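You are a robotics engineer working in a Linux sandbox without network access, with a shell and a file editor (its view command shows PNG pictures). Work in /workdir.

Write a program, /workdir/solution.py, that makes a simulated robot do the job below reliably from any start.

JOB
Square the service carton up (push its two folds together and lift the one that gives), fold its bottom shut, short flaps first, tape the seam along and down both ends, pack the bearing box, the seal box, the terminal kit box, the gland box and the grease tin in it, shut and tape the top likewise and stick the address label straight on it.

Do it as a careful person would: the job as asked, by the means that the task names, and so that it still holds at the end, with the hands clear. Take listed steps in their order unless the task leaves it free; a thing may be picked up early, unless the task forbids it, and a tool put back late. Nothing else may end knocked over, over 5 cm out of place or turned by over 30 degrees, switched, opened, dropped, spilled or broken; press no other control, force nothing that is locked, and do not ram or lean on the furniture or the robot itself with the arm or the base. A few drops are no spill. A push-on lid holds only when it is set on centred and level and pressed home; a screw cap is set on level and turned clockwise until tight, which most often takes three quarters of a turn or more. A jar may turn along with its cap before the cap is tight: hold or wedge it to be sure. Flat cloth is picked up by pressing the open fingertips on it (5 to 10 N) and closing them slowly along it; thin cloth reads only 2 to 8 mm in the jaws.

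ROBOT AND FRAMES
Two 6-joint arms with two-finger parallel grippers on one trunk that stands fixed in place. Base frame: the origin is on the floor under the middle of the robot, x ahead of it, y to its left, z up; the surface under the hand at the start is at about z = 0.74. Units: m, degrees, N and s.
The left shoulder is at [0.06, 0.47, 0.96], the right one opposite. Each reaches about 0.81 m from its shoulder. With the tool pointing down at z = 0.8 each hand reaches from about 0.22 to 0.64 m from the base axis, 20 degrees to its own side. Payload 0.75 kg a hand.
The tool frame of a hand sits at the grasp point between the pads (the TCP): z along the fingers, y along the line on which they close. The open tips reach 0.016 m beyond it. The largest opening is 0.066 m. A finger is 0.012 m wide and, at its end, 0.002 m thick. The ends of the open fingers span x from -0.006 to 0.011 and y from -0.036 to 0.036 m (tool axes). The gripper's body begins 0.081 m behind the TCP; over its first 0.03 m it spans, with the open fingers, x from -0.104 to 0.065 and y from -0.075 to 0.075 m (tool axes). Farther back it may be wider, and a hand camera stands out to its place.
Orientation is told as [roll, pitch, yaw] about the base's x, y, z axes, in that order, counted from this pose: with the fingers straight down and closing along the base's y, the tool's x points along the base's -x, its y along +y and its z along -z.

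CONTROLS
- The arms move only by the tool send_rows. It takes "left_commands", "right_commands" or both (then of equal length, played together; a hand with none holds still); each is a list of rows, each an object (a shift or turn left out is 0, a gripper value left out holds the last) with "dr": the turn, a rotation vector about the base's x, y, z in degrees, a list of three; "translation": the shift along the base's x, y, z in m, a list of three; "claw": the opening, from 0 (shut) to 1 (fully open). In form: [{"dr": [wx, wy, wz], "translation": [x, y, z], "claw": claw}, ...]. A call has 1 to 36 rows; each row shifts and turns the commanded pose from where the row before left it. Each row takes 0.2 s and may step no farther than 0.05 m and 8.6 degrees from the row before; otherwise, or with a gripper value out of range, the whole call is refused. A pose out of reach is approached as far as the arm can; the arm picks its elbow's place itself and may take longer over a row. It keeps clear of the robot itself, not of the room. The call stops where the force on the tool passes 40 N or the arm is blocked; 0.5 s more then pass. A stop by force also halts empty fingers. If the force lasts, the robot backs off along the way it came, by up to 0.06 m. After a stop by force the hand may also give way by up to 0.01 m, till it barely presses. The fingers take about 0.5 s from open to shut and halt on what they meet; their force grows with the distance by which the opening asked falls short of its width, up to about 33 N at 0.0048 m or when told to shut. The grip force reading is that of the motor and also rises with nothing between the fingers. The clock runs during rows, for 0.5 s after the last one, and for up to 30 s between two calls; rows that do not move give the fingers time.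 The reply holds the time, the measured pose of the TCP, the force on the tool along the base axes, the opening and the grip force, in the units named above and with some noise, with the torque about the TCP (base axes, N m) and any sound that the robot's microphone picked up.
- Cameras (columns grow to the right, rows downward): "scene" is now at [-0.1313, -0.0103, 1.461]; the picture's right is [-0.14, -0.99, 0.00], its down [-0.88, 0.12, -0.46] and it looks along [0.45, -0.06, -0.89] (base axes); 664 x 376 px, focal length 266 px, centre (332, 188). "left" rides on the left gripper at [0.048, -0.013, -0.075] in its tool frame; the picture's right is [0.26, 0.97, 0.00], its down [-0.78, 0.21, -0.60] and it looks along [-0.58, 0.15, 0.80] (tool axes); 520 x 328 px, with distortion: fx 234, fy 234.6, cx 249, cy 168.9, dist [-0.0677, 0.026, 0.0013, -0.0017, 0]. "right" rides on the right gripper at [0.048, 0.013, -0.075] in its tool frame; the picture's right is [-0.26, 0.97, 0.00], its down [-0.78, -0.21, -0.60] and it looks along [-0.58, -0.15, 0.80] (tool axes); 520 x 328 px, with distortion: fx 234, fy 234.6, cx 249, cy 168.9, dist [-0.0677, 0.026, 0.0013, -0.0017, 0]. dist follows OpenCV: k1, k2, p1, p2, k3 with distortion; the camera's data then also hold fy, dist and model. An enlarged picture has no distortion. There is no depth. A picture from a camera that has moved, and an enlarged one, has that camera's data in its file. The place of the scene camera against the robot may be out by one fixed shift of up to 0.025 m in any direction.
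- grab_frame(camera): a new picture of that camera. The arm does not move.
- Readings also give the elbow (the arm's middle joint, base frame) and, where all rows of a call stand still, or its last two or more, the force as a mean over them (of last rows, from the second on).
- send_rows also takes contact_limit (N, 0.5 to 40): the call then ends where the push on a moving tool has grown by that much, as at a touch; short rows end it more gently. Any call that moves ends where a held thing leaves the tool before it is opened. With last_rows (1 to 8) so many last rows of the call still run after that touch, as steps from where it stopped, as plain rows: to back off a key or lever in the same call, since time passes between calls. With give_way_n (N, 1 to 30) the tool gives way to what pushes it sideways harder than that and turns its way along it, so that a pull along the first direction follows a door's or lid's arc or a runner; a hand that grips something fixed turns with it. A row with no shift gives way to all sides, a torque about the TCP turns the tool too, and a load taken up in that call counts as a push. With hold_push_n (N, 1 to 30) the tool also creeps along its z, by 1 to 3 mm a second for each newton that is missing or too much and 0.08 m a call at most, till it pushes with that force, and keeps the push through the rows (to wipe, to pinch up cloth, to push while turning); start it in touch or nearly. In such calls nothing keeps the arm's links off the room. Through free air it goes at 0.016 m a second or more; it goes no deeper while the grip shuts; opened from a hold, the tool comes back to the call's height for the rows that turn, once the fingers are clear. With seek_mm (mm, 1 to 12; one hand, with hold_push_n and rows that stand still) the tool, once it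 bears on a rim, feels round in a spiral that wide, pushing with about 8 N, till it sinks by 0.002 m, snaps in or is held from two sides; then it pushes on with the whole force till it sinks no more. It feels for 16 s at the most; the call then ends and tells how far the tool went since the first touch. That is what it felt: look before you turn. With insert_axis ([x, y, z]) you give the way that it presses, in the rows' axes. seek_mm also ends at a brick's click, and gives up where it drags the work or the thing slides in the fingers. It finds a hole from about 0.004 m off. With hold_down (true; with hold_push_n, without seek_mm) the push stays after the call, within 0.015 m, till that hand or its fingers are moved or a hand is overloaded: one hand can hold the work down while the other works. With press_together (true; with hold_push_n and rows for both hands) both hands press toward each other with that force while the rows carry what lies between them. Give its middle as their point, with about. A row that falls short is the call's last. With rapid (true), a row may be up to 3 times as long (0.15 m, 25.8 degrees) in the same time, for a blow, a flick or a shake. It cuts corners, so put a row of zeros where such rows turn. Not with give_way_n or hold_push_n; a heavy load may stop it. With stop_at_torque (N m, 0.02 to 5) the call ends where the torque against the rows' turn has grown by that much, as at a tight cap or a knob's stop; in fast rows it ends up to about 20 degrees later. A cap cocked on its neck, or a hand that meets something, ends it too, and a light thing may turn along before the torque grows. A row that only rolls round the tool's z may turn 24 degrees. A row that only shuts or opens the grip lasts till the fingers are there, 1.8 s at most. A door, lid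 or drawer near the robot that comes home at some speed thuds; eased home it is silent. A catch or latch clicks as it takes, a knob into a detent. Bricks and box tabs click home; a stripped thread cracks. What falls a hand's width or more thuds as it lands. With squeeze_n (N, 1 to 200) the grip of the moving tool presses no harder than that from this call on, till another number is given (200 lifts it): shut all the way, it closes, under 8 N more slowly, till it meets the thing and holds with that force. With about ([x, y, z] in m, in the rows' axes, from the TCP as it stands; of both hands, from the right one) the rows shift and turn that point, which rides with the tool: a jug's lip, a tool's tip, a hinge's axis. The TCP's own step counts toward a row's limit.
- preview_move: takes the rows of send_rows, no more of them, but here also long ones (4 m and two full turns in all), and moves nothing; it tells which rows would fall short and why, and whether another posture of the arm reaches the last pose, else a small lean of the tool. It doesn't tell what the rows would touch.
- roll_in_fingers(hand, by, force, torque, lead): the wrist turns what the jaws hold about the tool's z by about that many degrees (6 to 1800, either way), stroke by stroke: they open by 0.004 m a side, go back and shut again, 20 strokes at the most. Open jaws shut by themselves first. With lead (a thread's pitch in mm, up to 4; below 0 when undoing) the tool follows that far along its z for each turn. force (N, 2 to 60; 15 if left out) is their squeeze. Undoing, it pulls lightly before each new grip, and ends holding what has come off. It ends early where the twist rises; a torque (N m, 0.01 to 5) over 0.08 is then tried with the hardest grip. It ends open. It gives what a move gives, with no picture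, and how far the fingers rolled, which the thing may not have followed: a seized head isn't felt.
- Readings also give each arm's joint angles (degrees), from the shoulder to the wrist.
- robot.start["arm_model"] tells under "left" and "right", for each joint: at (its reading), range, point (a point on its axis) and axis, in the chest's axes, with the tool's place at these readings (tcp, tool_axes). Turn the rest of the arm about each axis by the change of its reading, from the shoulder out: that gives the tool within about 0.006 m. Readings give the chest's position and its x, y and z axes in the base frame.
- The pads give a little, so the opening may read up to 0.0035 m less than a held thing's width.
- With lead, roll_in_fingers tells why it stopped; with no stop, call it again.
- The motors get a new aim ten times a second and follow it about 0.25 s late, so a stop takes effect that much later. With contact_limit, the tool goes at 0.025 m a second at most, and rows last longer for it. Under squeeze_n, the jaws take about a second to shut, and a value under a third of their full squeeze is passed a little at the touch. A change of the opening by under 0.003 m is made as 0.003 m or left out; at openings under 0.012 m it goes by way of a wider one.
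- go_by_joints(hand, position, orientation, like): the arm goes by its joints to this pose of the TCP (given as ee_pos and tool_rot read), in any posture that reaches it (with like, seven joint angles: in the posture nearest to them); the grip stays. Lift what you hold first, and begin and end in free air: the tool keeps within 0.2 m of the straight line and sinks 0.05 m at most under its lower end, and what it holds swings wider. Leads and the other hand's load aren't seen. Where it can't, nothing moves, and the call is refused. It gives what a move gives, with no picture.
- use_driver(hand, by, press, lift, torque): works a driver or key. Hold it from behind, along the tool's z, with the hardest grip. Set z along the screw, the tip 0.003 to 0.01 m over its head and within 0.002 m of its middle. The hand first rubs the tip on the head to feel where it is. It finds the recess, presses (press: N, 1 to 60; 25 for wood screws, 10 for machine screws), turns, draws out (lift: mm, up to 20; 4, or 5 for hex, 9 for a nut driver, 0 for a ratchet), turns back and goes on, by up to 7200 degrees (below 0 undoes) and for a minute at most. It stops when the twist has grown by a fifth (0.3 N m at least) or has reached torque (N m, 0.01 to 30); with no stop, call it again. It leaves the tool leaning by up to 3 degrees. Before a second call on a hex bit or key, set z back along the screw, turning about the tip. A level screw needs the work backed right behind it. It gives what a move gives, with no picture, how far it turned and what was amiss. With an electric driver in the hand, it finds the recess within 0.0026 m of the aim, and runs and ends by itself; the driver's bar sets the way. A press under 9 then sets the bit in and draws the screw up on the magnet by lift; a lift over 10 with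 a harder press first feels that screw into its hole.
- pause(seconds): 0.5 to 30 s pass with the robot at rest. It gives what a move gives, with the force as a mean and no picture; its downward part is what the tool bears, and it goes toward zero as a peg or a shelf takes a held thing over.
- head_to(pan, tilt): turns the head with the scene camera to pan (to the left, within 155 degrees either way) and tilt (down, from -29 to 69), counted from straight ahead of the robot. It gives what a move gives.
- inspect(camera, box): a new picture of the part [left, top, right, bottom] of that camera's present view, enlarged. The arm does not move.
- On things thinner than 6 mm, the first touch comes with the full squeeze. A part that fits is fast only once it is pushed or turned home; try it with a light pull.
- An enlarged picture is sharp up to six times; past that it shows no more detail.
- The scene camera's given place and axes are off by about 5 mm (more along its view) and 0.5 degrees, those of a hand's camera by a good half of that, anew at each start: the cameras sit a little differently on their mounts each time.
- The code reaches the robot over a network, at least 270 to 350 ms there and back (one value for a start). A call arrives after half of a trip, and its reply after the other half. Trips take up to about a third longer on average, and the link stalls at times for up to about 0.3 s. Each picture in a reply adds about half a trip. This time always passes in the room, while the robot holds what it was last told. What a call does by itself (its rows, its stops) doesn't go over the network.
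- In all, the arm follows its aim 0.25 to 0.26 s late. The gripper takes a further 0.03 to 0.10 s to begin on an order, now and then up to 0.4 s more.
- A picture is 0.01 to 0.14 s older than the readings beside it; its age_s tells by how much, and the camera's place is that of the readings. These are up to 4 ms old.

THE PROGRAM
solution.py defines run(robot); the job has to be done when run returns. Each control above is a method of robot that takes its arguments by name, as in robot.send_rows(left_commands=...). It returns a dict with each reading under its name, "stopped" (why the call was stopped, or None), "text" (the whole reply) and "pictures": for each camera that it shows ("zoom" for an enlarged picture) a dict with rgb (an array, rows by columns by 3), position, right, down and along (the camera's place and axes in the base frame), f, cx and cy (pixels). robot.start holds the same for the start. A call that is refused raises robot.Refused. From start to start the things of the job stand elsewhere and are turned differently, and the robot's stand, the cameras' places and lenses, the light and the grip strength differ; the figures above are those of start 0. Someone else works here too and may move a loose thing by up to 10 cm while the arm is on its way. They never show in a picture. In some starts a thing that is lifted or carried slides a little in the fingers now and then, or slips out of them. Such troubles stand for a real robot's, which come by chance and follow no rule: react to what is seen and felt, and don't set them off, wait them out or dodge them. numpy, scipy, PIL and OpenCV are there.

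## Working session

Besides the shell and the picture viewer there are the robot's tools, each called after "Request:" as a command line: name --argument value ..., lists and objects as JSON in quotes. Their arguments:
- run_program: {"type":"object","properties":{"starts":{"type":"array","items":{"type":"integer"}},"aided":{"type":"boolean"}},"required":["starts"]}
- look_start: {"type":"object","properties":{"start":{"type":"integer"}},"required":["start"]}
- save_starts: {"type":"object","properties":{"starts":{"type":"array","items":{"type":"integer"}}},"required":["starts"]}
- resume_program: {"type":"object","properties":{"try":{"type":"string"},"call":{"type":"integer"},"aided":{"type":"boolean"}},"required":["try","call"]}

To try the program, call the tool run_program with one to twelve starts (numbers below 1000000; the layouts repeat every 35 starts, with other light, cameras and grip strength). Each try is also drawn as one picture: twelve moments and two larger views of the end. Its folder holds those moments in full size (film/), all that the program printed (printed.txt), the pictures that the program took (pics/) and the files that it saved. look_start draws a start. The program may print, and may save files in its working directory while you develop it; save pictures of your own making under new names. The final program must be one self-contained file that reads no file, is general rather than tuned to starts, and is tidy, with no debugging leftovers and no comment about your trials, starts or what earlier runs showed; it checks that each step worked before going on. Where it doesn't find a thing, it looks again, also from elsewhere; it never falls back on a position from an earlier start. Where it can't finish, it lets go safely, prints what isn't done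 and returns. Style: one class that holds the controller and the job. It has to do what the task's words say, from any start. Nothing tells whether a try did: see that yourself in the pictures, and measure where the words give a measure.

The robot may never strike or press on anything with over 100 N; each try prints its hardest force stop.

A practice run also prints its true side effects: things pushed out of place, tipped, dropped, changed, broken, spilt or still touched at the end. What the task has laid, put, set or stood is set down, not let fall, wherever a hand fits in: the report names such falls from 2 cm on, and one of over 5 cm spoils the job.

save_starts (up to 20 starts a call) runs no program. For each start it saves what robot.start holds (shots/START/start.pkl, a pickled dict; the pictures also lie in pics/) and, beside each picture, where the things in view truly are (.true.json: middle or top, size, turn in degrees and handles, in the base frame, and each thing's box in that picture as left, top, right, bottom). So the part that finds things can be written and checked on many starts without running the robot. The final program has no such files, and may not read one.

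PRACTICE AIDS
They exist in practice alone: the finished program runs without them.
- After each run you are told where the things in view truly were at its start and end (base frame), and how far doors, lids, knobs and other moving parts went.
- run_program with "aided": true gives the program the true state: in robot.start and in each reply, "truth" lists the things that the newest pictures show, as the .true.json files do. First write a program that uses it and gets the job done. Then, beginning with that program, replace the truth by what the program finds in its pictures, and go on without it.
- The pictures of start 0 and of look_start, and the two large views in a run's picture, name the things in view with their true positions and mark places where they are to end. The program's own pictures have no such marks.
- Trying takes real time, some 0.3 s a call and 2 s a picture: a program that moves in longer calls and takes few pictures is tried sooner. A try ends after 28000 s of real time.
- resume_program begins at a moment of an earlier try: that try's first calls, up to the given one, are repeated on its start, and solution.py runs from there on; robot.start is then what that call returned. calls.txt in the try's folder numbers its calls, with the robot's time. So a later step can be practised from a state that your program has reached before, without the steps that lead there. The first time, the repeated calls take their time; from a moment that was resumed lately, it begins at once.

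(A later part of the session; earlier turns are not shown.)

```bash
cd /workdir; cat src/20_eyes.py src/30_erect.py | head -330
```

```text
    # ---- The cameras ----

    def snap(self, camera, box=None):
        """A picture without distortion, with the camera's pose as it reads."""
        reply = self.call('inspect', camera=camera, box=box) if box else self.call('grab_frame', camera=camera)
        picture, = reply['pictures'].values()
        view = dict(camera=camera, rgb=picture['rgb'].astype('f4'), eye=vec(picture['position']),
                    axes=np.c_[picture['right'], picture['down'], picture['along']],
                    focal=vec(picture['f'], picture.get('fy', picture['f'])), centre=vec(picture['cx'], picture['cy']))
        if picture.get('dist') is not None:
            lens = np.r_[np.c_[np.diag(view['focal']), view['centre']], [Z]]
            maps = cv2.initUndistortRectifyMap(lens, vec(picture['dist']), None, lens, view['rgb'].shape[1::-1], cv2.CV_32F)
            view['rgb'] = sample(view['rgb'], np.dstack(maps))
        if camera in HANDS:
            point, rotation = self.read_pose(camera)
            view.update(joints=inverse(camera, (point, rotation), self.bend[camera]),
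                        eye=(view['eye'] - point) @ rotation, axes=rotation.T @ view['axes'])
        return view

    def corrected(self, view):
        camera = view['camera']
        point, rotation = self.true_pose(camera, view['joints']) if camera in HANDS else (ZERO, np.eye(3))
        shift, turn = self.error[camera][2:4] if camera in HANDS else self.error[camera]
        return dict(view, eye=point + rotation @ (view['eye'] + shift), axes=rotation @ spin(turn) @ view['axes'])

    def look(self, camera):
        return self.corrected(self.snap(camera))

    def zoom_box(self, point, radius):
        """The part of the scene camera's view that holds a ball of this radius."""
        view = self.corrected(self.overview)
        size = vec(view['rgb'].shape[1::-1])
        half = size * np.clip(radius * view['focal'][1] / np.linalg.norm(point - view['eye']) / size[1], 1 / 12, .5)
        middle = np.clip(project(view, point), half, size - half)
        return np.r_[middle - half, middle + half].round().astype(int).tolist()

    def zoom(self, point, radius):
        return self.corrected(self.snap('scene', self.zoom_box(point, radius)))

    def search(self, view, shape, likeness, around, half_size, yaws, cell=.003):
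        """The place near `around` at which a shape best covers the pixels of its colour, and how well (up to 1)."""
        height = max(part[:, 2].max() for part in shape)
        xs, ys = (middle + np.arange(-half, half, cell) for middle, half in zip(around, half_size))
        ground = np.dstack([*np.meshgrid(xs, ys, indexing='ij'), np.full((len(xs), len(ys)), BENCH + height)])
        score = np.nan_to_num(likeness(self.balanced(view, sample(view['rgb'], project(view, ground))))).astype('f4')
        half, best = int(max(np.abs(part).max() for part in shape) * 1.3 / cell) + 12, (-1, None)
        for yaw in yaws:
            rays = np.concatenate(placed(shape, (*around[:2], yaw))) - view['eye']
            hits = view['eye'] + rays * (BENCH + height - view['eye'][2]) / rays[:, 2:]
            inside = silhouette((hits[:, :2] - around[:2])[:, ::-1] / cell + half, shape, (2 * half + 1,) * 2)[0]
            border = cv2.dilate(inside, np.ones((7, 7))) - inside
            match = cv2.filter2D(score, -1, inside / inside.sum() - border / border.sum(), borderType=cv2.BORDER_CONSTANT)
            i, j = np.unravel_index(match.argmax(), match.shape)
            best = max(best, (match[i, j], (xs[i], ys[j], yaw)))
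        return vec(best[1]), best[0]

    def balanced(self, view, colours):
        """Colours as multiples of the bench's."""
        seen = sample(view['rgb'], project(view, block(np.arange(.32, .62, .01), np.arange(-.5, .5, .01), [BENCH])))
        seen = seen[seen.max(1) > np.nanmedian(seen.max(1)) / 2]
        tinge = np.ptp(seen, axis=1) / seen.max(1)
        return colours / np.median(seen[tinge <= np.percentile(tinge, 40)], 0)

    def search_print(self, view, item, around, half_size, cell=.002):
        """The place near `around` at which an item's colour and print show best, and how well (up to 1)."""
        xs, ys = (middle + np.arange(-half, half, cell) for middle, half in zip(around, half_size))
        ground = block(xs, ys, [BENCH + item.size[2]]).reshape(len(xs), len(ys), 3)
        colours = np.nan_to_num(self.balanced(view, sample(view['rgb'], project(view, ground))))
        seen, like = colours @ item.tint, item.likeness(colours).astype(float)
        span = np.arange(-(half := int(np.hypot(*item.size[:2]) / 2 / cell)), half + 1) * cell
        candidates = []
        for yaw in range(0, 360, 6):
            points = block(span, span, [0]).reshape(len(span), -1, 3) @ rz(yaw)
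            top = np.all(np.abs(points) < item.size * .47, axis=2)
            top, shades = top / top.sum(), print_shades(item, points)
            own = top * (shades > .5 if item.marks is not BOX_PRINT else shades < .1)
            shades -= (shades * top).sum()
            spread = cv2.filter2D(seen ** 2, -1, top) - cv2.filter2D(seen, -1, top) ** 2 + .002
            match = (cv2.filter2D(seen, -1, shades * top) / np.sqrt(spread * (shades ** 2 * top).sum())
                     * np.minimum(cv2.filter2D(like, -1, own / own.sum()) * 1.4, 1))
            i, j = np.unravel_index(match.argmax(), match.shape)
            candidates.append((match[i, j], xs[i], ys[j], yaw))
        fits = [self.locate_print(view, item, vec(place)) for match, *place in sorted(candidates)[-6:] if match > .5]
        return max(fits, key=lambda fit: fit[1], default=(None, 0))

    def locate_print(self, view, item, place):
        change, match = fit_print(view, item, lambda values: (spot(place + values, item.size[2]), rz(place[2] + values[2])),
                                  vec(.004, .004, 4))
        return place + change, match

    def locate(self, shape, guess, views, tint=WARM, reach=20, doubt=(.02, .02, 5)):
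        place = fit_outline(lambda values: (placed(shape, values), views), vec(guess), vec(doubt), tint, reach)
        return place, max(confirmed(view, placed(shape, place), tint) for view in views)

    def find(self, thing):
        """A thing's place, from the scene camera; None if it is not seen."""
        place, match = self.search(self.look('scene'), thing.patch, thing.likeness, vec(.47, 0), (.33, .7), thing.yaws)
        view = self.zoom(placed([np.concatenate(thing.outline)], place)[0].mean(0), .17)
        place, share = self.locate(thing.outline, place, [view], thing.tint)
        self.drawn(thing.name, [view], placed(thing.outline, place), place, match, share)  #dev
        return place if match > .3 and share > .4 else None

    def side_views(self, hand):
        """Pictures of a hand's side of the bench: first from the head, then from the hand."""
        self.park(hand)
        yield self.zoom(vec(.46, .3 * SIDE[hand], BENCH), .3)
        for x, y in ((.33, .15), (.58, .12), (.58, .42), (.33, .45)):
            target = vec(x, y * SIDE[hand], BENCH)
            self.travel(**{hand: facing(hand, vec(x / 2 + .14, (y / 2 + .2) * SIDE[hand], 1.1), target)}, rest=3)
            yield self.look(hand)
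        self.park(hand)

    def survey(self, hand, wanted):
        """Notes where the things still on a hand's side are, and looks on until the wanted items are among them."""
        items = [item for item in GOODS[hand] + [LABEL] * (hand == LEFT) if item.name not in self.packed]
        around, found = vec(.47, .3 * SIDE[hand], 0), {}
        for count, view in enumerate(self.side_views(hand)):
            for item in items:
                place, match = (None, 0) if item.name in found else self.search_print(view, item, around, (.28, .34))
                if match > .78:
                    found[item.name] = place
                    self.obstacles[item.name] = ((moved(place, y=.026), FEEDER) if item is LABEL else
                                                 (place, item.size, item.size[0] / 2 * (item is TIN)))
                self.seen(item.name, match, place)  #dev
            if count == 0:
                self.survey_tools(hand, view)
            if all(item.name in found or item.name in self.packed for item in wanted):
                return self.places.update(found)
        raise Trouble(' and '.join(f'the {item.name}' for item in wanted if item.name not in found) + ' cannot be seen')

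    def survey_tools(self, hand, view):
        if hand == LEFT:
            place, match = self.search(view, SPARE_ROLL.patch, SPARE_ROLL.likeness, vec(.47, .52), (.2, .2), [0])
            if match > .4:
                self.obstacles[SPARE_ROLL.name] = place, vec(.108, .108, .048), .054
        elif (place := self.find(GUN)) is not None:
            self.obstacles['roll on the gun'] = moved(place, -.105, .06), vec(.11, .11, .058), .055
            self.obstacles[GUN.name] = moved(place, -.142, .02), vec(.31, .05, .055)

    def crowding(self, points, margin):
        """How far things come within this margin of the points; those that have to stay where they are count more."""
        goods = [item.name for hand in HANDS for item in GOODS[hand]]
        return sum(max(0, margin - clearance(points, [obstacle])) * (2 if name in goods else 6)
                   for name, obstacle in self.obstacles.items())

    def free_places(self, wanted, outline, margin, obstacles, xs, ys):
        """Places near the wanted one, those first that keep the outline's points this far from the obstacles."""
        def cost(place):
            gap = clearance(placed([outline], place)[0], obstacles)
            return np.linalg.norm(place - wanted) + 2 * max(0, margin - gap) + 20 * max(0, .008 - gap)

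        return sorted(block(xs, ys, wanted[2:]), key=cost)

    def reach_over(self, hand, thing, waypoint):
        """Brings a hand to `waypoint(place)` over a thing and gives its place, as seen from there."""
        for _ in range(5):
            place = self.find(thing)
            if place is not None:
                self.travel(**{hand: waypoint(place)}, rest=3)
                view = self.look(hand)
                seen, share = self.locate(thing.outline, place, [view], thing.tint, doubt=(.008, .008, 4))
                self.drawn(thing.name, [view], placed(thing.outline, seen), seen, share)  #dev
                if share > .45:
                    return seen
            self.park(hand)
        raise Trouble(f'the {thing.name} is not found')

    def calibration_poses(self, hand, target, count=9):
        """Poses that show the target, with the joints set as differently as may be."""
        poses = [facing(hand, vec(x, target[1] + y * SIDE[hand], z), target, roll)
                 for x, y, z, roll in product((.24, .33, .42, .51), (-.1, .02, .14, .26), (1, 1.1, 1.18), range(0, 360, 45))]
        poses = [pose for pose in poses if self.reachable(hand, pose, 14) and lowest(pose) > .92
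                 and (pose[0] + HULL @ pose[1].T)[:, 0].max() < .6 and np.linalg.norm(pose[0] - target) > .22]
        joints = vec([self.joints(hand, pose) for pose in poses])
        apart = np.linalg.norm((joints[:, None] - joints) * (2, 2, 2, 1, 1.5, .7), axis=2)
        chosen = [np.argmin(np.abs(joints - self.joints(hand, self.goal[hand])).sum(1))]
        while len(chosen) < count:
            chosen.append(apart[chosen].min(0).argmax())
        for i in range(1, count):
            chosen[i:] = sorted(chosen[i:], key=lambda other: apart[chosen[i - 1], other])
        return [poses[i] for i in chosen]

    def fit_errors(self, place, views):
        """Finds the arms' and cameras' errors from pictures of the flat carton."""
        def model(values):
            rows = values.reshape(-1, 3)
            self.error = {LEFT: rows[1:7], RIGHT: rows[7:13], 'scene': rows[13:]}
            return placed(flat_carton(), rows[0]), [self.corrected(view) for view in views]

        guess = np.r_[[place], self.error[LEFT], self.error[RIGHT], self.error['scene']].ravel()
        values = fit_outline(model, guess, np.r_[[(.03, .03, 3)], ARM_DOUBT, ARM_DOUBT, SCENE_DOUBT].ravel(), WARM, 45)
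        shape, views = model(values)
        return values[:3], [confirmed(view, shape, WARM) for view in views]

    # ---- The carton ----

    def on_carton(self, point, rotation, force=ZERO, offset=TIP):
        """A waypoint given in the carton's axes."""
        turn = rz(self.carton[2])
        return at(spot(self.carton) + turn @ point, turn @ rotation, turn @ force, offset)

    def on_flap(self, wall, angle, rotation, radius=.06, gap=.005, push=0., aside=ZERO, offset=TIP):
        """A waypoint off the outer face of an upper flap that is folded in by `angle`."""
        c, s = cos_sin(angle)
        normal = wall * c + Z * s
        point = crease(wall, self.rim) + (Z * c - wall * s) * radius + normal * gap + aside
        return self.on_carton(point, rotation, -normal * push, offset)

    def carton_point(self, hand, offset=TIP):
        """Where a point of the tool is, in the carton's axes."""
        point, rotation = self.pose(hand)
        return (point + rotation @ offset - spot(self.carton)) @ rz(self.carton[2])

    def stretched(self, hand):
        return shifted(self.true_pose(hand, vec(0, -35, 135, 0, 20 * self.bend[hand], 0)))

    def lookout(self, hand):
        if self.bend[hand] < 0:
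            return self.stretched(hand)
        return facing(hand, vec(.27, .33 * SIDE[hand], 1.17), spot(self.site, .08))

    def park(self, *hands):
        self.travel(**{hand: self.lookout(hand) for hand in hands or HANDS}, claw=1)

    def flip_wrist(self, hand):
        self.travel(**{hand: self.stretched(hand)})
        self.bend[hand] *= -1
        self.restart_arm(hand, self.stretched(hand))

    def find_carton(self, shape, guess, doubt, hands=HANDS):
        """Updates the carton's place from the lookouts, and gives the values that set its shape.

        The hands' cameras are the surer ones, so the scene camera's error is tuned along with it.
        """
        def model(values):
            self.error['scene'] = values[-6:].reshape(2, 3)
            return placed(shape(values[3:-6]), values), [self.corrected(view) for view in views]

        self.park(*hands)
        scene_error = self.error['scene']
        for reach in (20, 35):
            views = [self.snap('scene', self.zoom_box(spot(self.carton, .1), .22)), *map(self.snap, hands)]
            values = fit_outline(model, np.r_[self.carton, guess, scene_error.ravel()],
                                 np.r_[.02, .02, 6, doubt, SCENE_DOUBT.ravel() * .4], WARM, reach)
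            outline, views = model(values)
            shares = sorted(confirmed(view, outline, WARM) for view in views)
            self.drawn('carton', views, outline, values[:-6], shares)  #dev
            if shares[1] > .35:
                self.carton, self.shape = values[:3], shape(values[3:-6])
                return values[3:-6]
            self.error['scene'] = scene_error
            self.carton = self.search(self.look('scene'), shape(guess), tan, self.carton, (.2, .2),
                                      self.carton[2] + np.arange(-40, 41, 4))[0]
        raise Trouble('the carton is not seen as it should be')

    def find_again(self):
        self.find_carton(lambda _: self.shape, [], [])

    def find_standing(self, short, long, doubt=12, hands=HANDS):
        self.flaps = self.find_carton(lambda flaps: standing_carton(self.rim, flaps),
                                      np.r_[short, short, np.broadcast_to(long, 2)], [doubt] * 4, hands)

    def bulk(self):
        """The carton as an obstacle."""
        corners = np.concatenate(self.shape)
        return moved(self.carton, *(corners.min(0) + corners.max(0))[:2] / 2), np.r_[np.ptp(corners, axis=0)[:2], corners[:, 2].max()]

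    def lies_flat(self):
        return self.bulk()[1][2] < .02

    def find_flat(self):
        self.overview = self.snap('scene')
        place, match = self.search(self.corrected(self.overview), flat_carton(), tan, vec(.45, 0), (.35, .6),
                                   range(-135, -44, 3), .004)
        self.log('flat', place, match)  #dev
        if match < .4:
            raise Trouble('the flat carton is not in sight')
        return place

    def find_edge(self):
        """The bench's front edge, where its light top ends."""
        view, xs = self.corrected(self.overview), np.arange(.37, .19, -.004)
        rows = sample(view['rgb'], project(view, block(xs, np.arange(-.55, .55, .01), [BENCH]).reshape(len(xs), -1, 3)))
        light = np.nanpercentile(rows.mean(2), 60, axis=1)
        return next((x for x, here in zip(xs, light) if here < .85 * light[0]), xs[-1])

    def calibrate(self):
        """Learns the arms' and the cameras' errors from pictures of the flat carton."""
        for hand in HANDS:
            self.restart_arm(hand, at(vec(.25, .45 * SIDE[hand], 1.08), aim(-30 * SIDE[hand], 15)))
        self.call('head_to', pan=0, tilt=55)
        place = self.find_flat()
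        middle = placed([vec([[.085, 0, .01]])], place)[0][0]
        views = [self.snap('scene', self.zoom_box(middle, .2))]
        for hand in HANDS:
            for pose in self.calibration_poses(hand, middle):
                self.travel(**{hand: pose}, claw=1, rest=3)
                views.append(self.snap(hand))
            self.park(hand)
        self.carton, shares = self.fit_errors(place, views)
        self.edge = self.find_edge()
        self.log('calibrated', self.carton, self.edge, np.round(shares, 2), self.error)  #dev
        if shares[0] < .4 or np.median(shares) < .5:
            raise Trouble('the pictures of the flat carton do not agree')

    def backing(self, point, lean=8, force=ZERO):
        """The left hand's waypoint that has its shut fingers behind the left fold."""
        skew = (-86 - self.carton[2]) * (lean - 8) / 44
        return self.on_carton(point, spin(X * max(0, 16 - lean / 2)) @ aim(skew, lean), force)

    def squaring(self, stop, fold, angle, force, slid=0., lean=8, height=0., press=0., gap=0.):
        """Both hands' waypoints when the carton has opened by `angle`, from where they met its two folds."""
        push, up_wall = -unit(X * .41 + swing(angle)) * force, vec(1 / np.tan(np.radians(angle)), 0, 1) * height
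        return (self.backing(stop + X * (slid - gap) + up_wall, lean, -push * X * (gap == 0) - Z * 8 * (height == 0)),
                self.on_carton(fold + X * slid + swing(angle), aim(180, 20, 90), push - Z * press, PUSHING_PAD))

    def squaring_stages(self, slide):
        """On the way the carton is slid to the right, so that the left hand can lean away from the rising wall."""
        room = max(slide, .11)
        return [(42, 5), (48, 4, .01, 10, .003), (54, 4, .04, 18, .004), (64, 3, .08, 31, .007), (77, 3, .11, 44, .009),
                (86, 3, room, 52, .01), (88, 2.5, room, 52, .01, 12), (88, 2.5, room, 52, .015, 12, .012),
                (88, 2.5, room, 38, .07, 12, .012), (88, 2.5, room, 38, .07, 12), (88, 2.5, room, 38, .07),
                (88, 2.5, slide, 38, .07), (102, 2.5, slide, 38, .07), (102, 1, slide, 38, .07, 7)]

    def plan_squaring(self):
        """The best line to push the folds along and the way to slide the carton, with their cost and the space they take."""
        plans, least = [], np.clip(self.carton[1] + .045, .02, .17)
        for line, slide in product((0, -.018, .018, -.036, .036), (least, min(least + .035, .17))):
            ways = list(zip(*(self.squaring(vec(-.13, line, 0), vec(.3, line, 0), *stage)
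```

```bash
cd /workdir; cat src/20_eyes.py src/30_erect.py | tail -n +331; cat src/40_tape.py
```

```text
                              for stage in [(2, 0), *self.squaring_stages(slide)[1::2]])))
            wall = block([slide - .124], np.arange(-.136, .137, .017), np.arange(0, .125, .015))
            wall[:, 0] -= wall[:, 2] * 1.07
            space = np.r_[swept(ways[0], 0), swept(ways[1], .04), placed([wall], self.carton)[0]]
            strain = sum(max(self.strain(hand, pose) for pose in way) for hand, way in zip(HANDS, ways))
            strain += max(0, self.carton[2] + 82) / 100 + max(0, slide - self.carton[1] - .11)      # in standing it up
            cost = self.crowding(space, .012) + strain + (abs(line) + slide - least) / 10
            plans.append(Plan(cost, line, slide, space))
        return min(plans, key=lambda plan: plan.cost)

    def place_for_squaring(self):
        """Where the flat carton is best squared up: where it lies, unless that is cramped."""
        def cost(place):
            self.carton = place
            rim = placed([block(np.linspace(-.122, .292, 20), np.linspace(-.137, .137, 14), [0])], place)[0]
            return self.plan_squaring().cost + self.crowding(rim, .008) + .02 + np.linalg.norm((place - start) * (1, 1, .002)) / 5

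        start, best = self.carton, self.plan_squaring().cost
        places = block(np.maximum(start[0] - vec(0, .03, .06), self.edge + .11), start[1] + vec(-.03, 0, .025, .05), (start[2], -90))
        costs = [cost(place) for place in places] if best > .035 else [best]
        self.carton = start
        return places[np.argmin(costs)] if min(costs) < best else start

    def drag_flat(self, end):
        """Slides the flat carton under one fingertip of each hand."""
        def on_top(place, height=0.):
            turn = rz(place[2])
            return [at(spot(place, .009 + height) + turn @ vec(.06 - .14 * SIDE[hand], -.03, 0),
                       turn @ aim(90 - 90 * SIDE[hand], 20, -90 * SIDE[hand]), -Z * 6 * (height == 0)) for hand in HANDS]

        self.travel(*on_top(self.carton, .08), claw=0)
        self.move(*on_top(self.carton, .015), speed=.06)
        self.settle(*HANDS)
        self.move(*on_top(self.carton), rows=4)
        self.move(*on_top(end), speed=.02, turning=8)
        self.settle(*HANDS, rounds=1, along=(X, Y))
        self.move(*on_top(end, .08), speed=.05)
        self.carton = end
        self.find_again()

    def make_room(self):
        """Chooses where the work is to be done, and moves aside the goods that lie in its way."""
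        for _ in range(8):
            self.survey(LEFT, GOODS[LEFT] + [LABEL])
            self.survey(RIGHT, GOODS[RIGHT])
            self.site = min(block([np.clip(self.edge + .1, SITE[0], .4)], (-.05, -.04, -.03, -.02), SITE[2:]),
                            key=lambda site: self.crowding(spot(site)[None], SWEEP + .004) + abs(site[1] - SITE[1]))
            spaces = [(spot(self.site)[None], SWEEP)]
            if self.lies_flat():
                if (place := self.place_for_squaring()) is not self.carton:
                    self.log('drag', self.carton, place)  #dev
                    self.drag_flat(place)
                    continue
                _, self.push_line, self.slide, space = self.plan_squaring()
                self.log('plan', self.push_line, self.slide, {k: c for k, o in self.obstacles.items() if (c := clearance(space, [o])) < .02})  #dev
                spaces.append((space, .004))
            goods = [(hand, item) for hand in HANDS for item in GOODS[hand]
                     if any(clearance(points, [self.obstacles[item.name]]) < margin for points, margin in spaces)]
            self.log('site', self.site, [item.name for _, item in goods])  #dev
            if not goods:
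                return
            self.put_aside(*goods[0])
        raise Trouble('there is no room for the carton')

    def square_up(self):
        """Pushes the two folds together, lifts the right one and takes it well past square, as the card springs back."""
        def beside_folds(height):
            return [shifted(pose, Z * height)
                    for pose in self.squaring(vec(-.13, self.push_line, 0), vec(.3, self.push_line, 0), 2, 0)]

        def opened(*stage):
            return self.squaring(stop, fold, *stage)

        def corner(angle, force=0., press=0.):
            return self.on_carton(fold + swing(angle) + vec(self.slide + .004, 0, -.002), spin(X * 20) @ aim(180, 6, 90),
                                  -X * force - Z * press, vec(0, -OPENING / 2, .016))

        def span():
            return np.linalg.norm(self.carton_point(RIGHT, PUSHING_PAD) - self.carton_point(LEFT))

        self.travel(*beside_folds(.09), claw={LEFT: 1, RIGHT: .6}, rest=3)
        views = [self.look(hand) for hand in HANDS]
        self.carton, share = self.locate(self.shape, self.carton, views, doubt=(.005, .005, 1))
        self.drawn('carton', views, placed(self.shape, self.carton), self.carton, share)  #dev
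        if share < .4:
            raise Trouble('the flat carton has been moved')
        u = rz(self.carton[2]) @ X
        self.move(*beside_folds(.08), claw={LEFT: 0}, rest=3)
        self.settle(*HANDS)
        self.lower(*HANDS, by=.055)
        self.settle(*HANDS)
        self.lower(*HANDS, by=.015)
        self.feel(*HANDS)
        beside, stop = self.goal[RIGHT], self.carton_point(LEFT)
        self.log('bench', stop, self.carton_point(RIGHT, PUSHING_PAD))  #dev
        if max(stop[2], self.carton_point(RIGHT, PUSHING_PAD)[2]) > .006:
            raise Trouble('the fingers have not got down to the bench')
        for hover in (.009, .0105, .0075, .009, .012, .006):
            self.move(self.backing(stop, force=-Z * 5), shifted(beside, Z * hover))
            self.settle(RIGHT)
            for _ in range(14):
                self.shift(right=-u * .004, speed=.03)
                self.settle(RIGHT, rounds=1, along=(Y, Z))
                if self.lag(RIGHT) @ u < -.006:
                    break
            stop, fold = self.carton_point(LEFT), self.carton_point(RIGHT, PUSHING_PAD)
            self.move(*opened(2, 16), rows=4, sliding=0)
            flat = span()
            self.note('pushed', stop, fold, flat, picture=False)  #dev
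            for angle, force in ((6, 18), (13, 15), (20, 11), (30, 7)):
                self.move(*opened(angle, force), rows=4, speed=.05)
            self.note('angle', angle, span() - flat, self.carton_point(RIGHT, PUSHING_PAD) - fold - swing(angle))  #dev
            if -.017 < span() - flat < -.006:
                break
            self.move(*opened(2, 6), speed=.05)
            self.move(right=shifted(beside, Z * .03))
        else:
            raise Trouble('the carton does not open')
        for stage in self.squaring_stages(self.slide):
            self.move(*opened(*stage), rows=4, speed=.05)
            if stage[0] in (64, 86, 102): self.note('open', stage[0])  #dev
        self.move(right=corner(103, 1, 8), claw=1, rows=3)
        self.shift(left=Z * .06 - u * .14)
        self.move(right=[corner(110, 1, 5), corner(120, 0, 4), corner(130, 0, 4), corner(137, 0, 5)], rows=3, speed=.05)
        self.call('pause', seconds=5)
        self.note('over')  #dev
        self.move(right=[corner(angle) for angle in (127, 117, 107, 97)], speed=.06)
        self.shift(right=u * .02 + Z * .03)
        self.shift(right=u * .06 + Z * .05)
        self.carton = moved(self.carton, self.slide)
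        self.slant, = self.find_carton(lambda slant: lying_carton(ON_ITS_SIDE, *slant), [8], [10])
        if abs(self.slant) > 30:
            raise Trouble('the carton has not stayed open')

    def tip_up(self, half, upright, lean, above, spread):
        """Takes the lying carton by the two upright flaps that point at the robot, and stands it on its far end.

        The hands lean by `lean` and grip `above` the middle. They spread the flaps on the way, to spare the wrists.
        """
        start = self.carton

        def holding(hand, tip, lift=0., back=0., slant=0.):
            c, s = cos_sin(tip)
            along, body = spin(Y * slant) @ Z, spin(-X * tip)
            flap, toward = (spin(along * SIDE[hand] * -np.interp(tip, (30, 80), (first, spread))) @ -Y
                            for first in (0, 7 * (hand == LEFT)))
            fingers = -toward * cos_sin(lean)[1] - along * cos_sin(lean)[0]
            across = unit(np.cross(along, fingers))
            point = vec((.002 - half[0]) * SIDE[hand], .09 - half[1], 0) + flap * .059 + along * above - fingers * back
            middle = vec(np.radians(slant) * half[2], 0, half[2] * c + half[1] * s + lift)
            place = start + (upright - start) * (min(1, tip / 35), min(1, tip / 35), tip / 90)
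            return at(spot(place) + rz(place[2]) @ (middle + body @ point),
                      rz(place[2]) @ body @ np.c_[np.cross(across, fingers), across, fingers])

        def both(*stages, **options):
            self.move(*([holding(hand, *stage) for stage in stages] for hand in HANDS), **options)

        self.travel(*(holding(hand, 0, .03, .07, self.slant) for hand in HANDS), claw=.8)
        both((0, 0, .06, self.slant))
        self.settle(*HANDS)
        both((0, 0, 0, self.slant), speed=.06)
        self.settle(*HANDS)
        self.grip(0, *HANDS)
        self.note('gripped', self.opening(LEFT), self.opening(RIGHT))  #dev
        self.load = dict.fromkeys(HANDS, (.6, ZERO))
        both((0, .04), speed=.08)
        both((15, .04), (30, .04), (45, .04), (60, .03), (75, .025), (90, .02), turning=30)
        self.load = dict.fromkeys(HANDS, (0, ZERO))
        self.note('stood', self.opening(LEFT), self.opening(RIGHT))  #dev
        both((90, 0), speed=.04)
        self.feel(*HANDS, lag=.003)
        self.grip(.5, *HANDS)
        for out, up in ((spread / 1300, .035), (.05, .02)):
            self.shift(vec(0, out, up), vec(0, -out, up))
        self.carton, self.slant = upright, 0

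    def stand_up(self):
        """Stands the open carton bottom up on its top flaps."""
        self.tip_up(ON_ITS_SIDE, vec(max(self.site[0] - .015, self.edge + .1), self.site[1] + .015, -90), 62, .04, 40)
        self.find_standing(-15, 0)

    def fold_short_flaps(self, deepest):
        """Folds both at once, and holds them far past square until their creases have set."""
        def flaps(angle, push=0.):
            lean = np.interp(angle, (0, 60, 90, 145), (8, 20, 28, 18))
            radius = np.interp(angle, (-45, -20, 0, 30, 60), (.095, .072, .06, .056, .054))     # keeps the carton down
            return [self.on_flap(-X * SIDE[hand], angle, aim(90 - 90 * SIDE[hand], lean), radius, push=push) for hand in HANDS]

        self.travel(*(shifted(waypoint, Z * .06) for waypoint in flaps(-45)), claw=1)
        self.move(*flaps(-45))
        self.settle(*HANDS)
        for angle in (-30, -15, 0, 15, 30, 45, 60, 75, 90, 105, 120, (120 + deepest) / 2, deepest):
            self.move(*flaps(angle, np.interp(angle, (-30, 0, 90, 145), (0, 2.5, 3, 4.5))), speed=.05, rows=2)
            if angle in (90, 120): self.note('short', angle)  #dev
            if angle > 50:
                self.settle(*HANDS, along=[Y])      # the grippers only just pass between the long flaps
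        self.call('pause', seconds=20)
        self.note('short')  #dev
        for angle in (120, 90, 70, 50):
            self.move(*flaps(angle, 2 * (angle > 90)), speed=.08)
        self.shift(vec(0, .04, .07), vec(0, -.04, .07))

    def fold_short_bottom_flaps(self):
        self.fold_short_flaps(146)
        self.find_standing(90, 0, 5)

    def turn_lengthwise(self):
        """Takes the carton by its front flap and turns it till the seam points away from the robot."""
        def holding(share, lift=0.):
            place = self.carton + (self.site - self.carton) * share
            return at(spot(place, self.rim + .056 + lift) - rz(place[2]) @ Y * HALF_CARTON[1], aim(place[2], -15 * (1 - share)))

        self.travel(right=holding(0, .05), claw=.7)
        self.settle(RIGHT)
        self.move(right=holding(0), speed=.06)
        self.grip(0, RIGHT)
        self.move(right=[holding(share, .005) for share in np.linspace(0, 1, 7)] + [holding(1)], turning=25)
        self.grip(.6, RIGHT)
        self.move(right=holding(1, .06))
        self.carton = self.site
        self.find_standing(90, 0, 5)

    def fold_long_flaps(self):
        """Folds one after the other, each while the other hand backs the carton up.

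        A short flap that stands a little high jams one of them, until the other one has pressed it down.
        """
        rotations = {LEFT: aim(-90, 55), RIGHT: aim(90, 45)}

        def flap(hand, angle, radius=.066, gap=.004, push=0.):
            return self.on_flap(Y * SIDE[hand], angle, rotations[hand], radius, gap, push)

        def fold(hand, other, height):
            self.move(**{hand: flap(hand, 0, gap=.02), other: flap(other, 0, height, .022)})
            self.settle(*HANDS)
            for angle, push in ((0, 0), (15, 6), (30, 6), (50, 5), (70, 4), (86, 4)):
                self.move(**{hand: flap(hand, angle, push=push), other: flap(other, 0, height, .003, push * cos_sin(angle)[0])},
                          speed=.04, rows=3)
                if angle in (30, 86): self.note('long', angle)  #dev
                if np.linalg.norm(self.lag(hand)) > .018:
                    break
            self.move(**{hand: [flap(hand, angle * share) for share in (.8, .45)] + [flap(hand, 0, gap=.02)],
                         other: flap(other, 0, height, .022)})
            return angle > 80

        self.travel(flap(LEFT, 0, .1, .06), flap(RIGHT, 0, .11, .06))
        folded = fold(LEFT, RIGHT, .025 if self.rim == RIM_ON_FLAPS else -.012)
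        if not (fold(RIGHT, LEFT, -.012) and (folded or fold(LEFT, RIGHT, -.012))):
            raise Trouble('a long flap is jammed')
        self.move(flap(LEFT, 0, .1, .04), flap(RIGHT, 0, .1, .04), speed=.1)
        self.find_standing(90, 48)

    def hold_flaps(self):
        """Brings both long flaps down and leaves the left hand's fingers on them, one on each."""
        def left(angle, gap=.008, push=0.):
            return self.on_flap(Y, angle, aim(0, 40), .06, gap, push, vec(-.03, -OPENING / 2, 0))

        def right(angle, radius=.06, gap=.008, push=0.):
            return self.on_flap(-Y, angle, aim(90, 45), radius, gap, push, X * .07)

        self.travel(shifted(left(45, .04), Z * .03), right(0, .1, .03), claw={LEFT: 1, RIGHT: .4})
        self.move(left(45, .04), right(45, gap=.02))
        self.settle(*HANDS)
        self.move(right=[right(angle, push=(angle - 30) / 10) for angle in (45, 60, 75, 90)], speed=.05)
        self.move([left(angle, push=(angle - 30) / 6) for angle in (45, 60, 75, 90)], speed=.05)
        self.move(right=[right(90, gap=.03), right(0, .1, .06)])
        self.settle(LEFT, along=[Y])
        self.note('held', self.carton_point(LEFT))  #dev
        self.find_standing(90, 90, 3, [RIGHT])

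    # ---- The tape gun ----

    def with_gun(self, point, rotation, force=ZERO, part=ROLLER):
        """The right hand's waypoint that has a part of the gun at `point`."""
        origin, axes = self.gun_in_hand
        return at(point, rotation @ axes.T, force, origin + axes @ part)

    def over_gun(self, place, height=.07):
        """The hand's waypoint over the lying gun's handle, leaning to the right as little as its wrist allows."""
        def over(roll, height):
            return at(placed([GUN_GRIP], place)[0], gun_rotation(place[2], 0, roll) @ aim(180), offset=Z * height)

        return over(min((10, 14, 18), key=lambda roll: sum(self.strain(RIGHT, over(roll, up), 3) for up in (0, .07))), height)

    def gun_raising(self, lift=0.):
        """The gun's way from lying to upright. Its heel stays on the bench at first, or it would droop in the fingers."""
        heel, yaw = placed([GUN_HEEL], self.gun_place)[0], self.gun_place[2]
        pull, turn = max(.05, heel[0] - .56), (yaw - self.site[2]) / 2
        first = np.degrees(np.arccos(-self.over_gun(self.gun_place)[1][2, 2]))
        return [self.with_gun(heel - X * pull * share + Z * lift * roll / 60, gun_rotation(yaw - turn * share, pitch, roll), part=GUN_HEEL)
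                for share, pitch, roll in ((0, 0, first), (0, 6, first + 10), (.2, 11, 37), (.55, 15, 48), (1, 20, 60))
                ] + [self.with_gun(vec(.43, -.38, BENCH + .08), gun_rotation(self.site[2], 75))]

    def take_gun(self):
        """Takes it with the wrist bent back and the hand turned round, as only so no joint meets its end along the seam."""
        self.flip_wrist(RIGHT)
        self.gun_place = self.reach_over(RIGHT, GUN, self.over_gun)
        self.move(right=self.over_gun(self.gun_place, .04), claw=.6)
        self.settle(RIGHT)
        self.move(right=self.over_gun(self.gun_place, .001), speed=.05)
        self.settle(RIGHT)
        self.grip(0, RIGHT)
        self.note('gun gripped', self.opening(RIGHT), at=spot(self.gun_place))  #dev
        self.gun_in_hand = -aim(180) @ GUN_GRIP, aim(180)
        self.load[RIGHT] = 2, ZERO
        *on_bench, upright = self.gun_raising()
        self.move(right=on_bench, turning=25)
        self.load[RIGHT] = 3.9, vec(.078, -.018, 0)
        self.move(right=upright, turning=25, rest=3)
        self.measure_gun((.004, .001, .003, 2, 8, 2))

    def measure_gun(self, doubt=(.001, .0005, .001, .5, 3, 2)):
        """Sees how the gun sits in the fingers."""
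        view, (point, rotation), (origin, axes) = self.look(RIGHT), self.pose(RIGHT), self.gun_in_hand

        def model(values):
            turned = axes @ spin(values[3:])
            self.gun_in_hand = origin + axes @ (GUN_GRIP + values[:3]) - turned @ GUN_GRIP, turned
            return [point + (self.gun_in_hand[0] + part @ turned.T) @ rotation.T for part in GUN.outline], [view]

        values = fit_outline(model, np.zeros(6), vec(doubt), WARM, 45)
        shape, _ = model(values)
        self.working_point[RIGHT] = self.gun_in_hand[0] + self.gun_in_hand[1] @ ROLLER
        self.drawn('tape gun', [view], shape, values, confirmed(view, shape, WARM))  #dev

    def roller_push(self, way):
        """How hard the roller presses this way, from the torque on the wrist's last joint, which has little friction."""
        rotation, (weight, centre) = self.pose(RIGHT)[1], self.load[RIGHT]
        torque = self.reading['right_moment'] + np.cross(rotation @ centre, Z * weight)
        return torque @ rotation[:, 2] / (np.cross(way, rotation @ self.working_point[RIGHT]) @ rotation[:, 2])

    def put_gun_back(self):
        upright, *on_bench = self.gun_raising(.012)[::-1]
        self.move(right=[shifted(upright, Z * .1), upright], turning=25)
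        self.move(right=on_bench[0], turning=25)
        self.load[RIGHT] = 2, ZERO
        self.move(right=on_bench[1:], turning=25)
        self.load[RIGHT], self.working_point[RIGHT] = (0, ZERO), ZERO
        self.shift(right=-Z * .005, speed=.03)
        self.grip(.6, RIGHT)
        self.shift(right=-self.goal[RIGHT][1] @ Z * .08)
        self.flip_wrist(RIGHT)

    def tape_seam(self):
        """Rolls the tape up the far end, along the seam and down the near end, and cuts it there."""
        turn, end = rz(self.carton[2]), .124 + ROLLER_RADIUS

        def roller(u, height, pitch, force=ZERO, by=ZERO):
            point = spot(self.carton, self.rim + .002) + turn @ (vec(u, 0, height) + by)
            return self.with_gun(point, gun_rotation(self.carton[2], pitch), turn @ force)

        def roll(way, stations, force, depth=0., keep=True):
            """The gun yields in the fingers, so the depth that keeps the roller on a wall is felt on the way."""
            for station in stations:
                self.move(right=roller(*station, way * force, way * depth), speed=.03, turning=15, rows=3, rest=2)
                self.settle(RIGHT, rounds=1, along=(Y, Z) if way[0] else [Y])
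                self.roller('roll', depth, self.roller_push(turn @ way))  #dev
                if keep:
                    depth = np.clip(depth + np.clip(force - self.roller_push(turn @ way), -2, 2) * .0025, -.01, .015)
            return depth

        def round_edge(*stations):
            self.trim[RIGHT] = np.zeros(6)
            self.move(right=[roller(*station) for station in stations], speed=.03, turning=15, rest=2)
            self.measure_gun()
            self.move(right=roller(*stations[-1]))
            self.settle(RIGHT)
            self.roller('edge')  #dev

        def beside_seam(height, press=0.):
            return self.on_carton(vec(0, .06, self.rim + .002 + height), aim(-90, 45), -Z * press)

        self.move(right=[roller(.17, .03, 100, by=-Y * .16), roller(.17, 0, 105), roller(end + .012, -.05, 120)])
        round_edge((end + .006, -.052, 120))
        depth = roll(-X, [(end, height, 120) for height in (-.052, -.052, -.052, -.04, -.025, -.012)], 4.2)
        for height in np.arange(-.002, .03, .008):
            roll(-X, [(end, height, 118)], 4.2, depth, keep=False)
            if height > 0 and self.roller_push(turn @ -X) < 2.5:
                break
        round_edge((.112, max(height, .02), 110), (.108, .018, 105))
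        roll(-Z, [(u, ROLLER_RADIUS, 100) for u in (.108, .085, .062, .04)], 6, keep=False)
        self.shift(left=Z * .025)
        self.move([shifted(self.goal[LEFT], turn @ vec(-.04, .09, .03)), beside_seam(.04), beside_seam(.012)])
        self.move(beside_seam(0, 12), rows=4)
        self.note('side')  #dev
        self.measure_gun()
        roll(-Z, [(u, ROLLER_RADIUS, pitch) for u, pitch in
                  ((.01, 86), (-.02, 70), (-.05, 55), (-.08, 42), (-.1, 34), (-.116, 28))], 6, keep=False)
        round_edge((.008 - end, .016, 26), (-.007 - end, .008, 23), (-.007 - end, -.016, 21))
        depth = roll(X, [(-end, *station) for station in [(-.016, 21)] * 3 + [(-.026, 24), (-.036, 27), (-.046, 30)]], 4.2)
        roll(X, [(-end, -.044, pitch) for pitch in (38, 46, 54, 61)], 4, depth / 2, keep=False)
        self.move(right=roller(-end - .03, -.04, 55), speed=.03)
        self.roller('away')  #dev
        self.move(right=[roller(-end - .03, .04, 55), roller(-end, .04, 65, by=-Y * .16)])
        self.shift(left=Z * .05)
        self.park(LEFT)
        self.note('taped')  #dev
```

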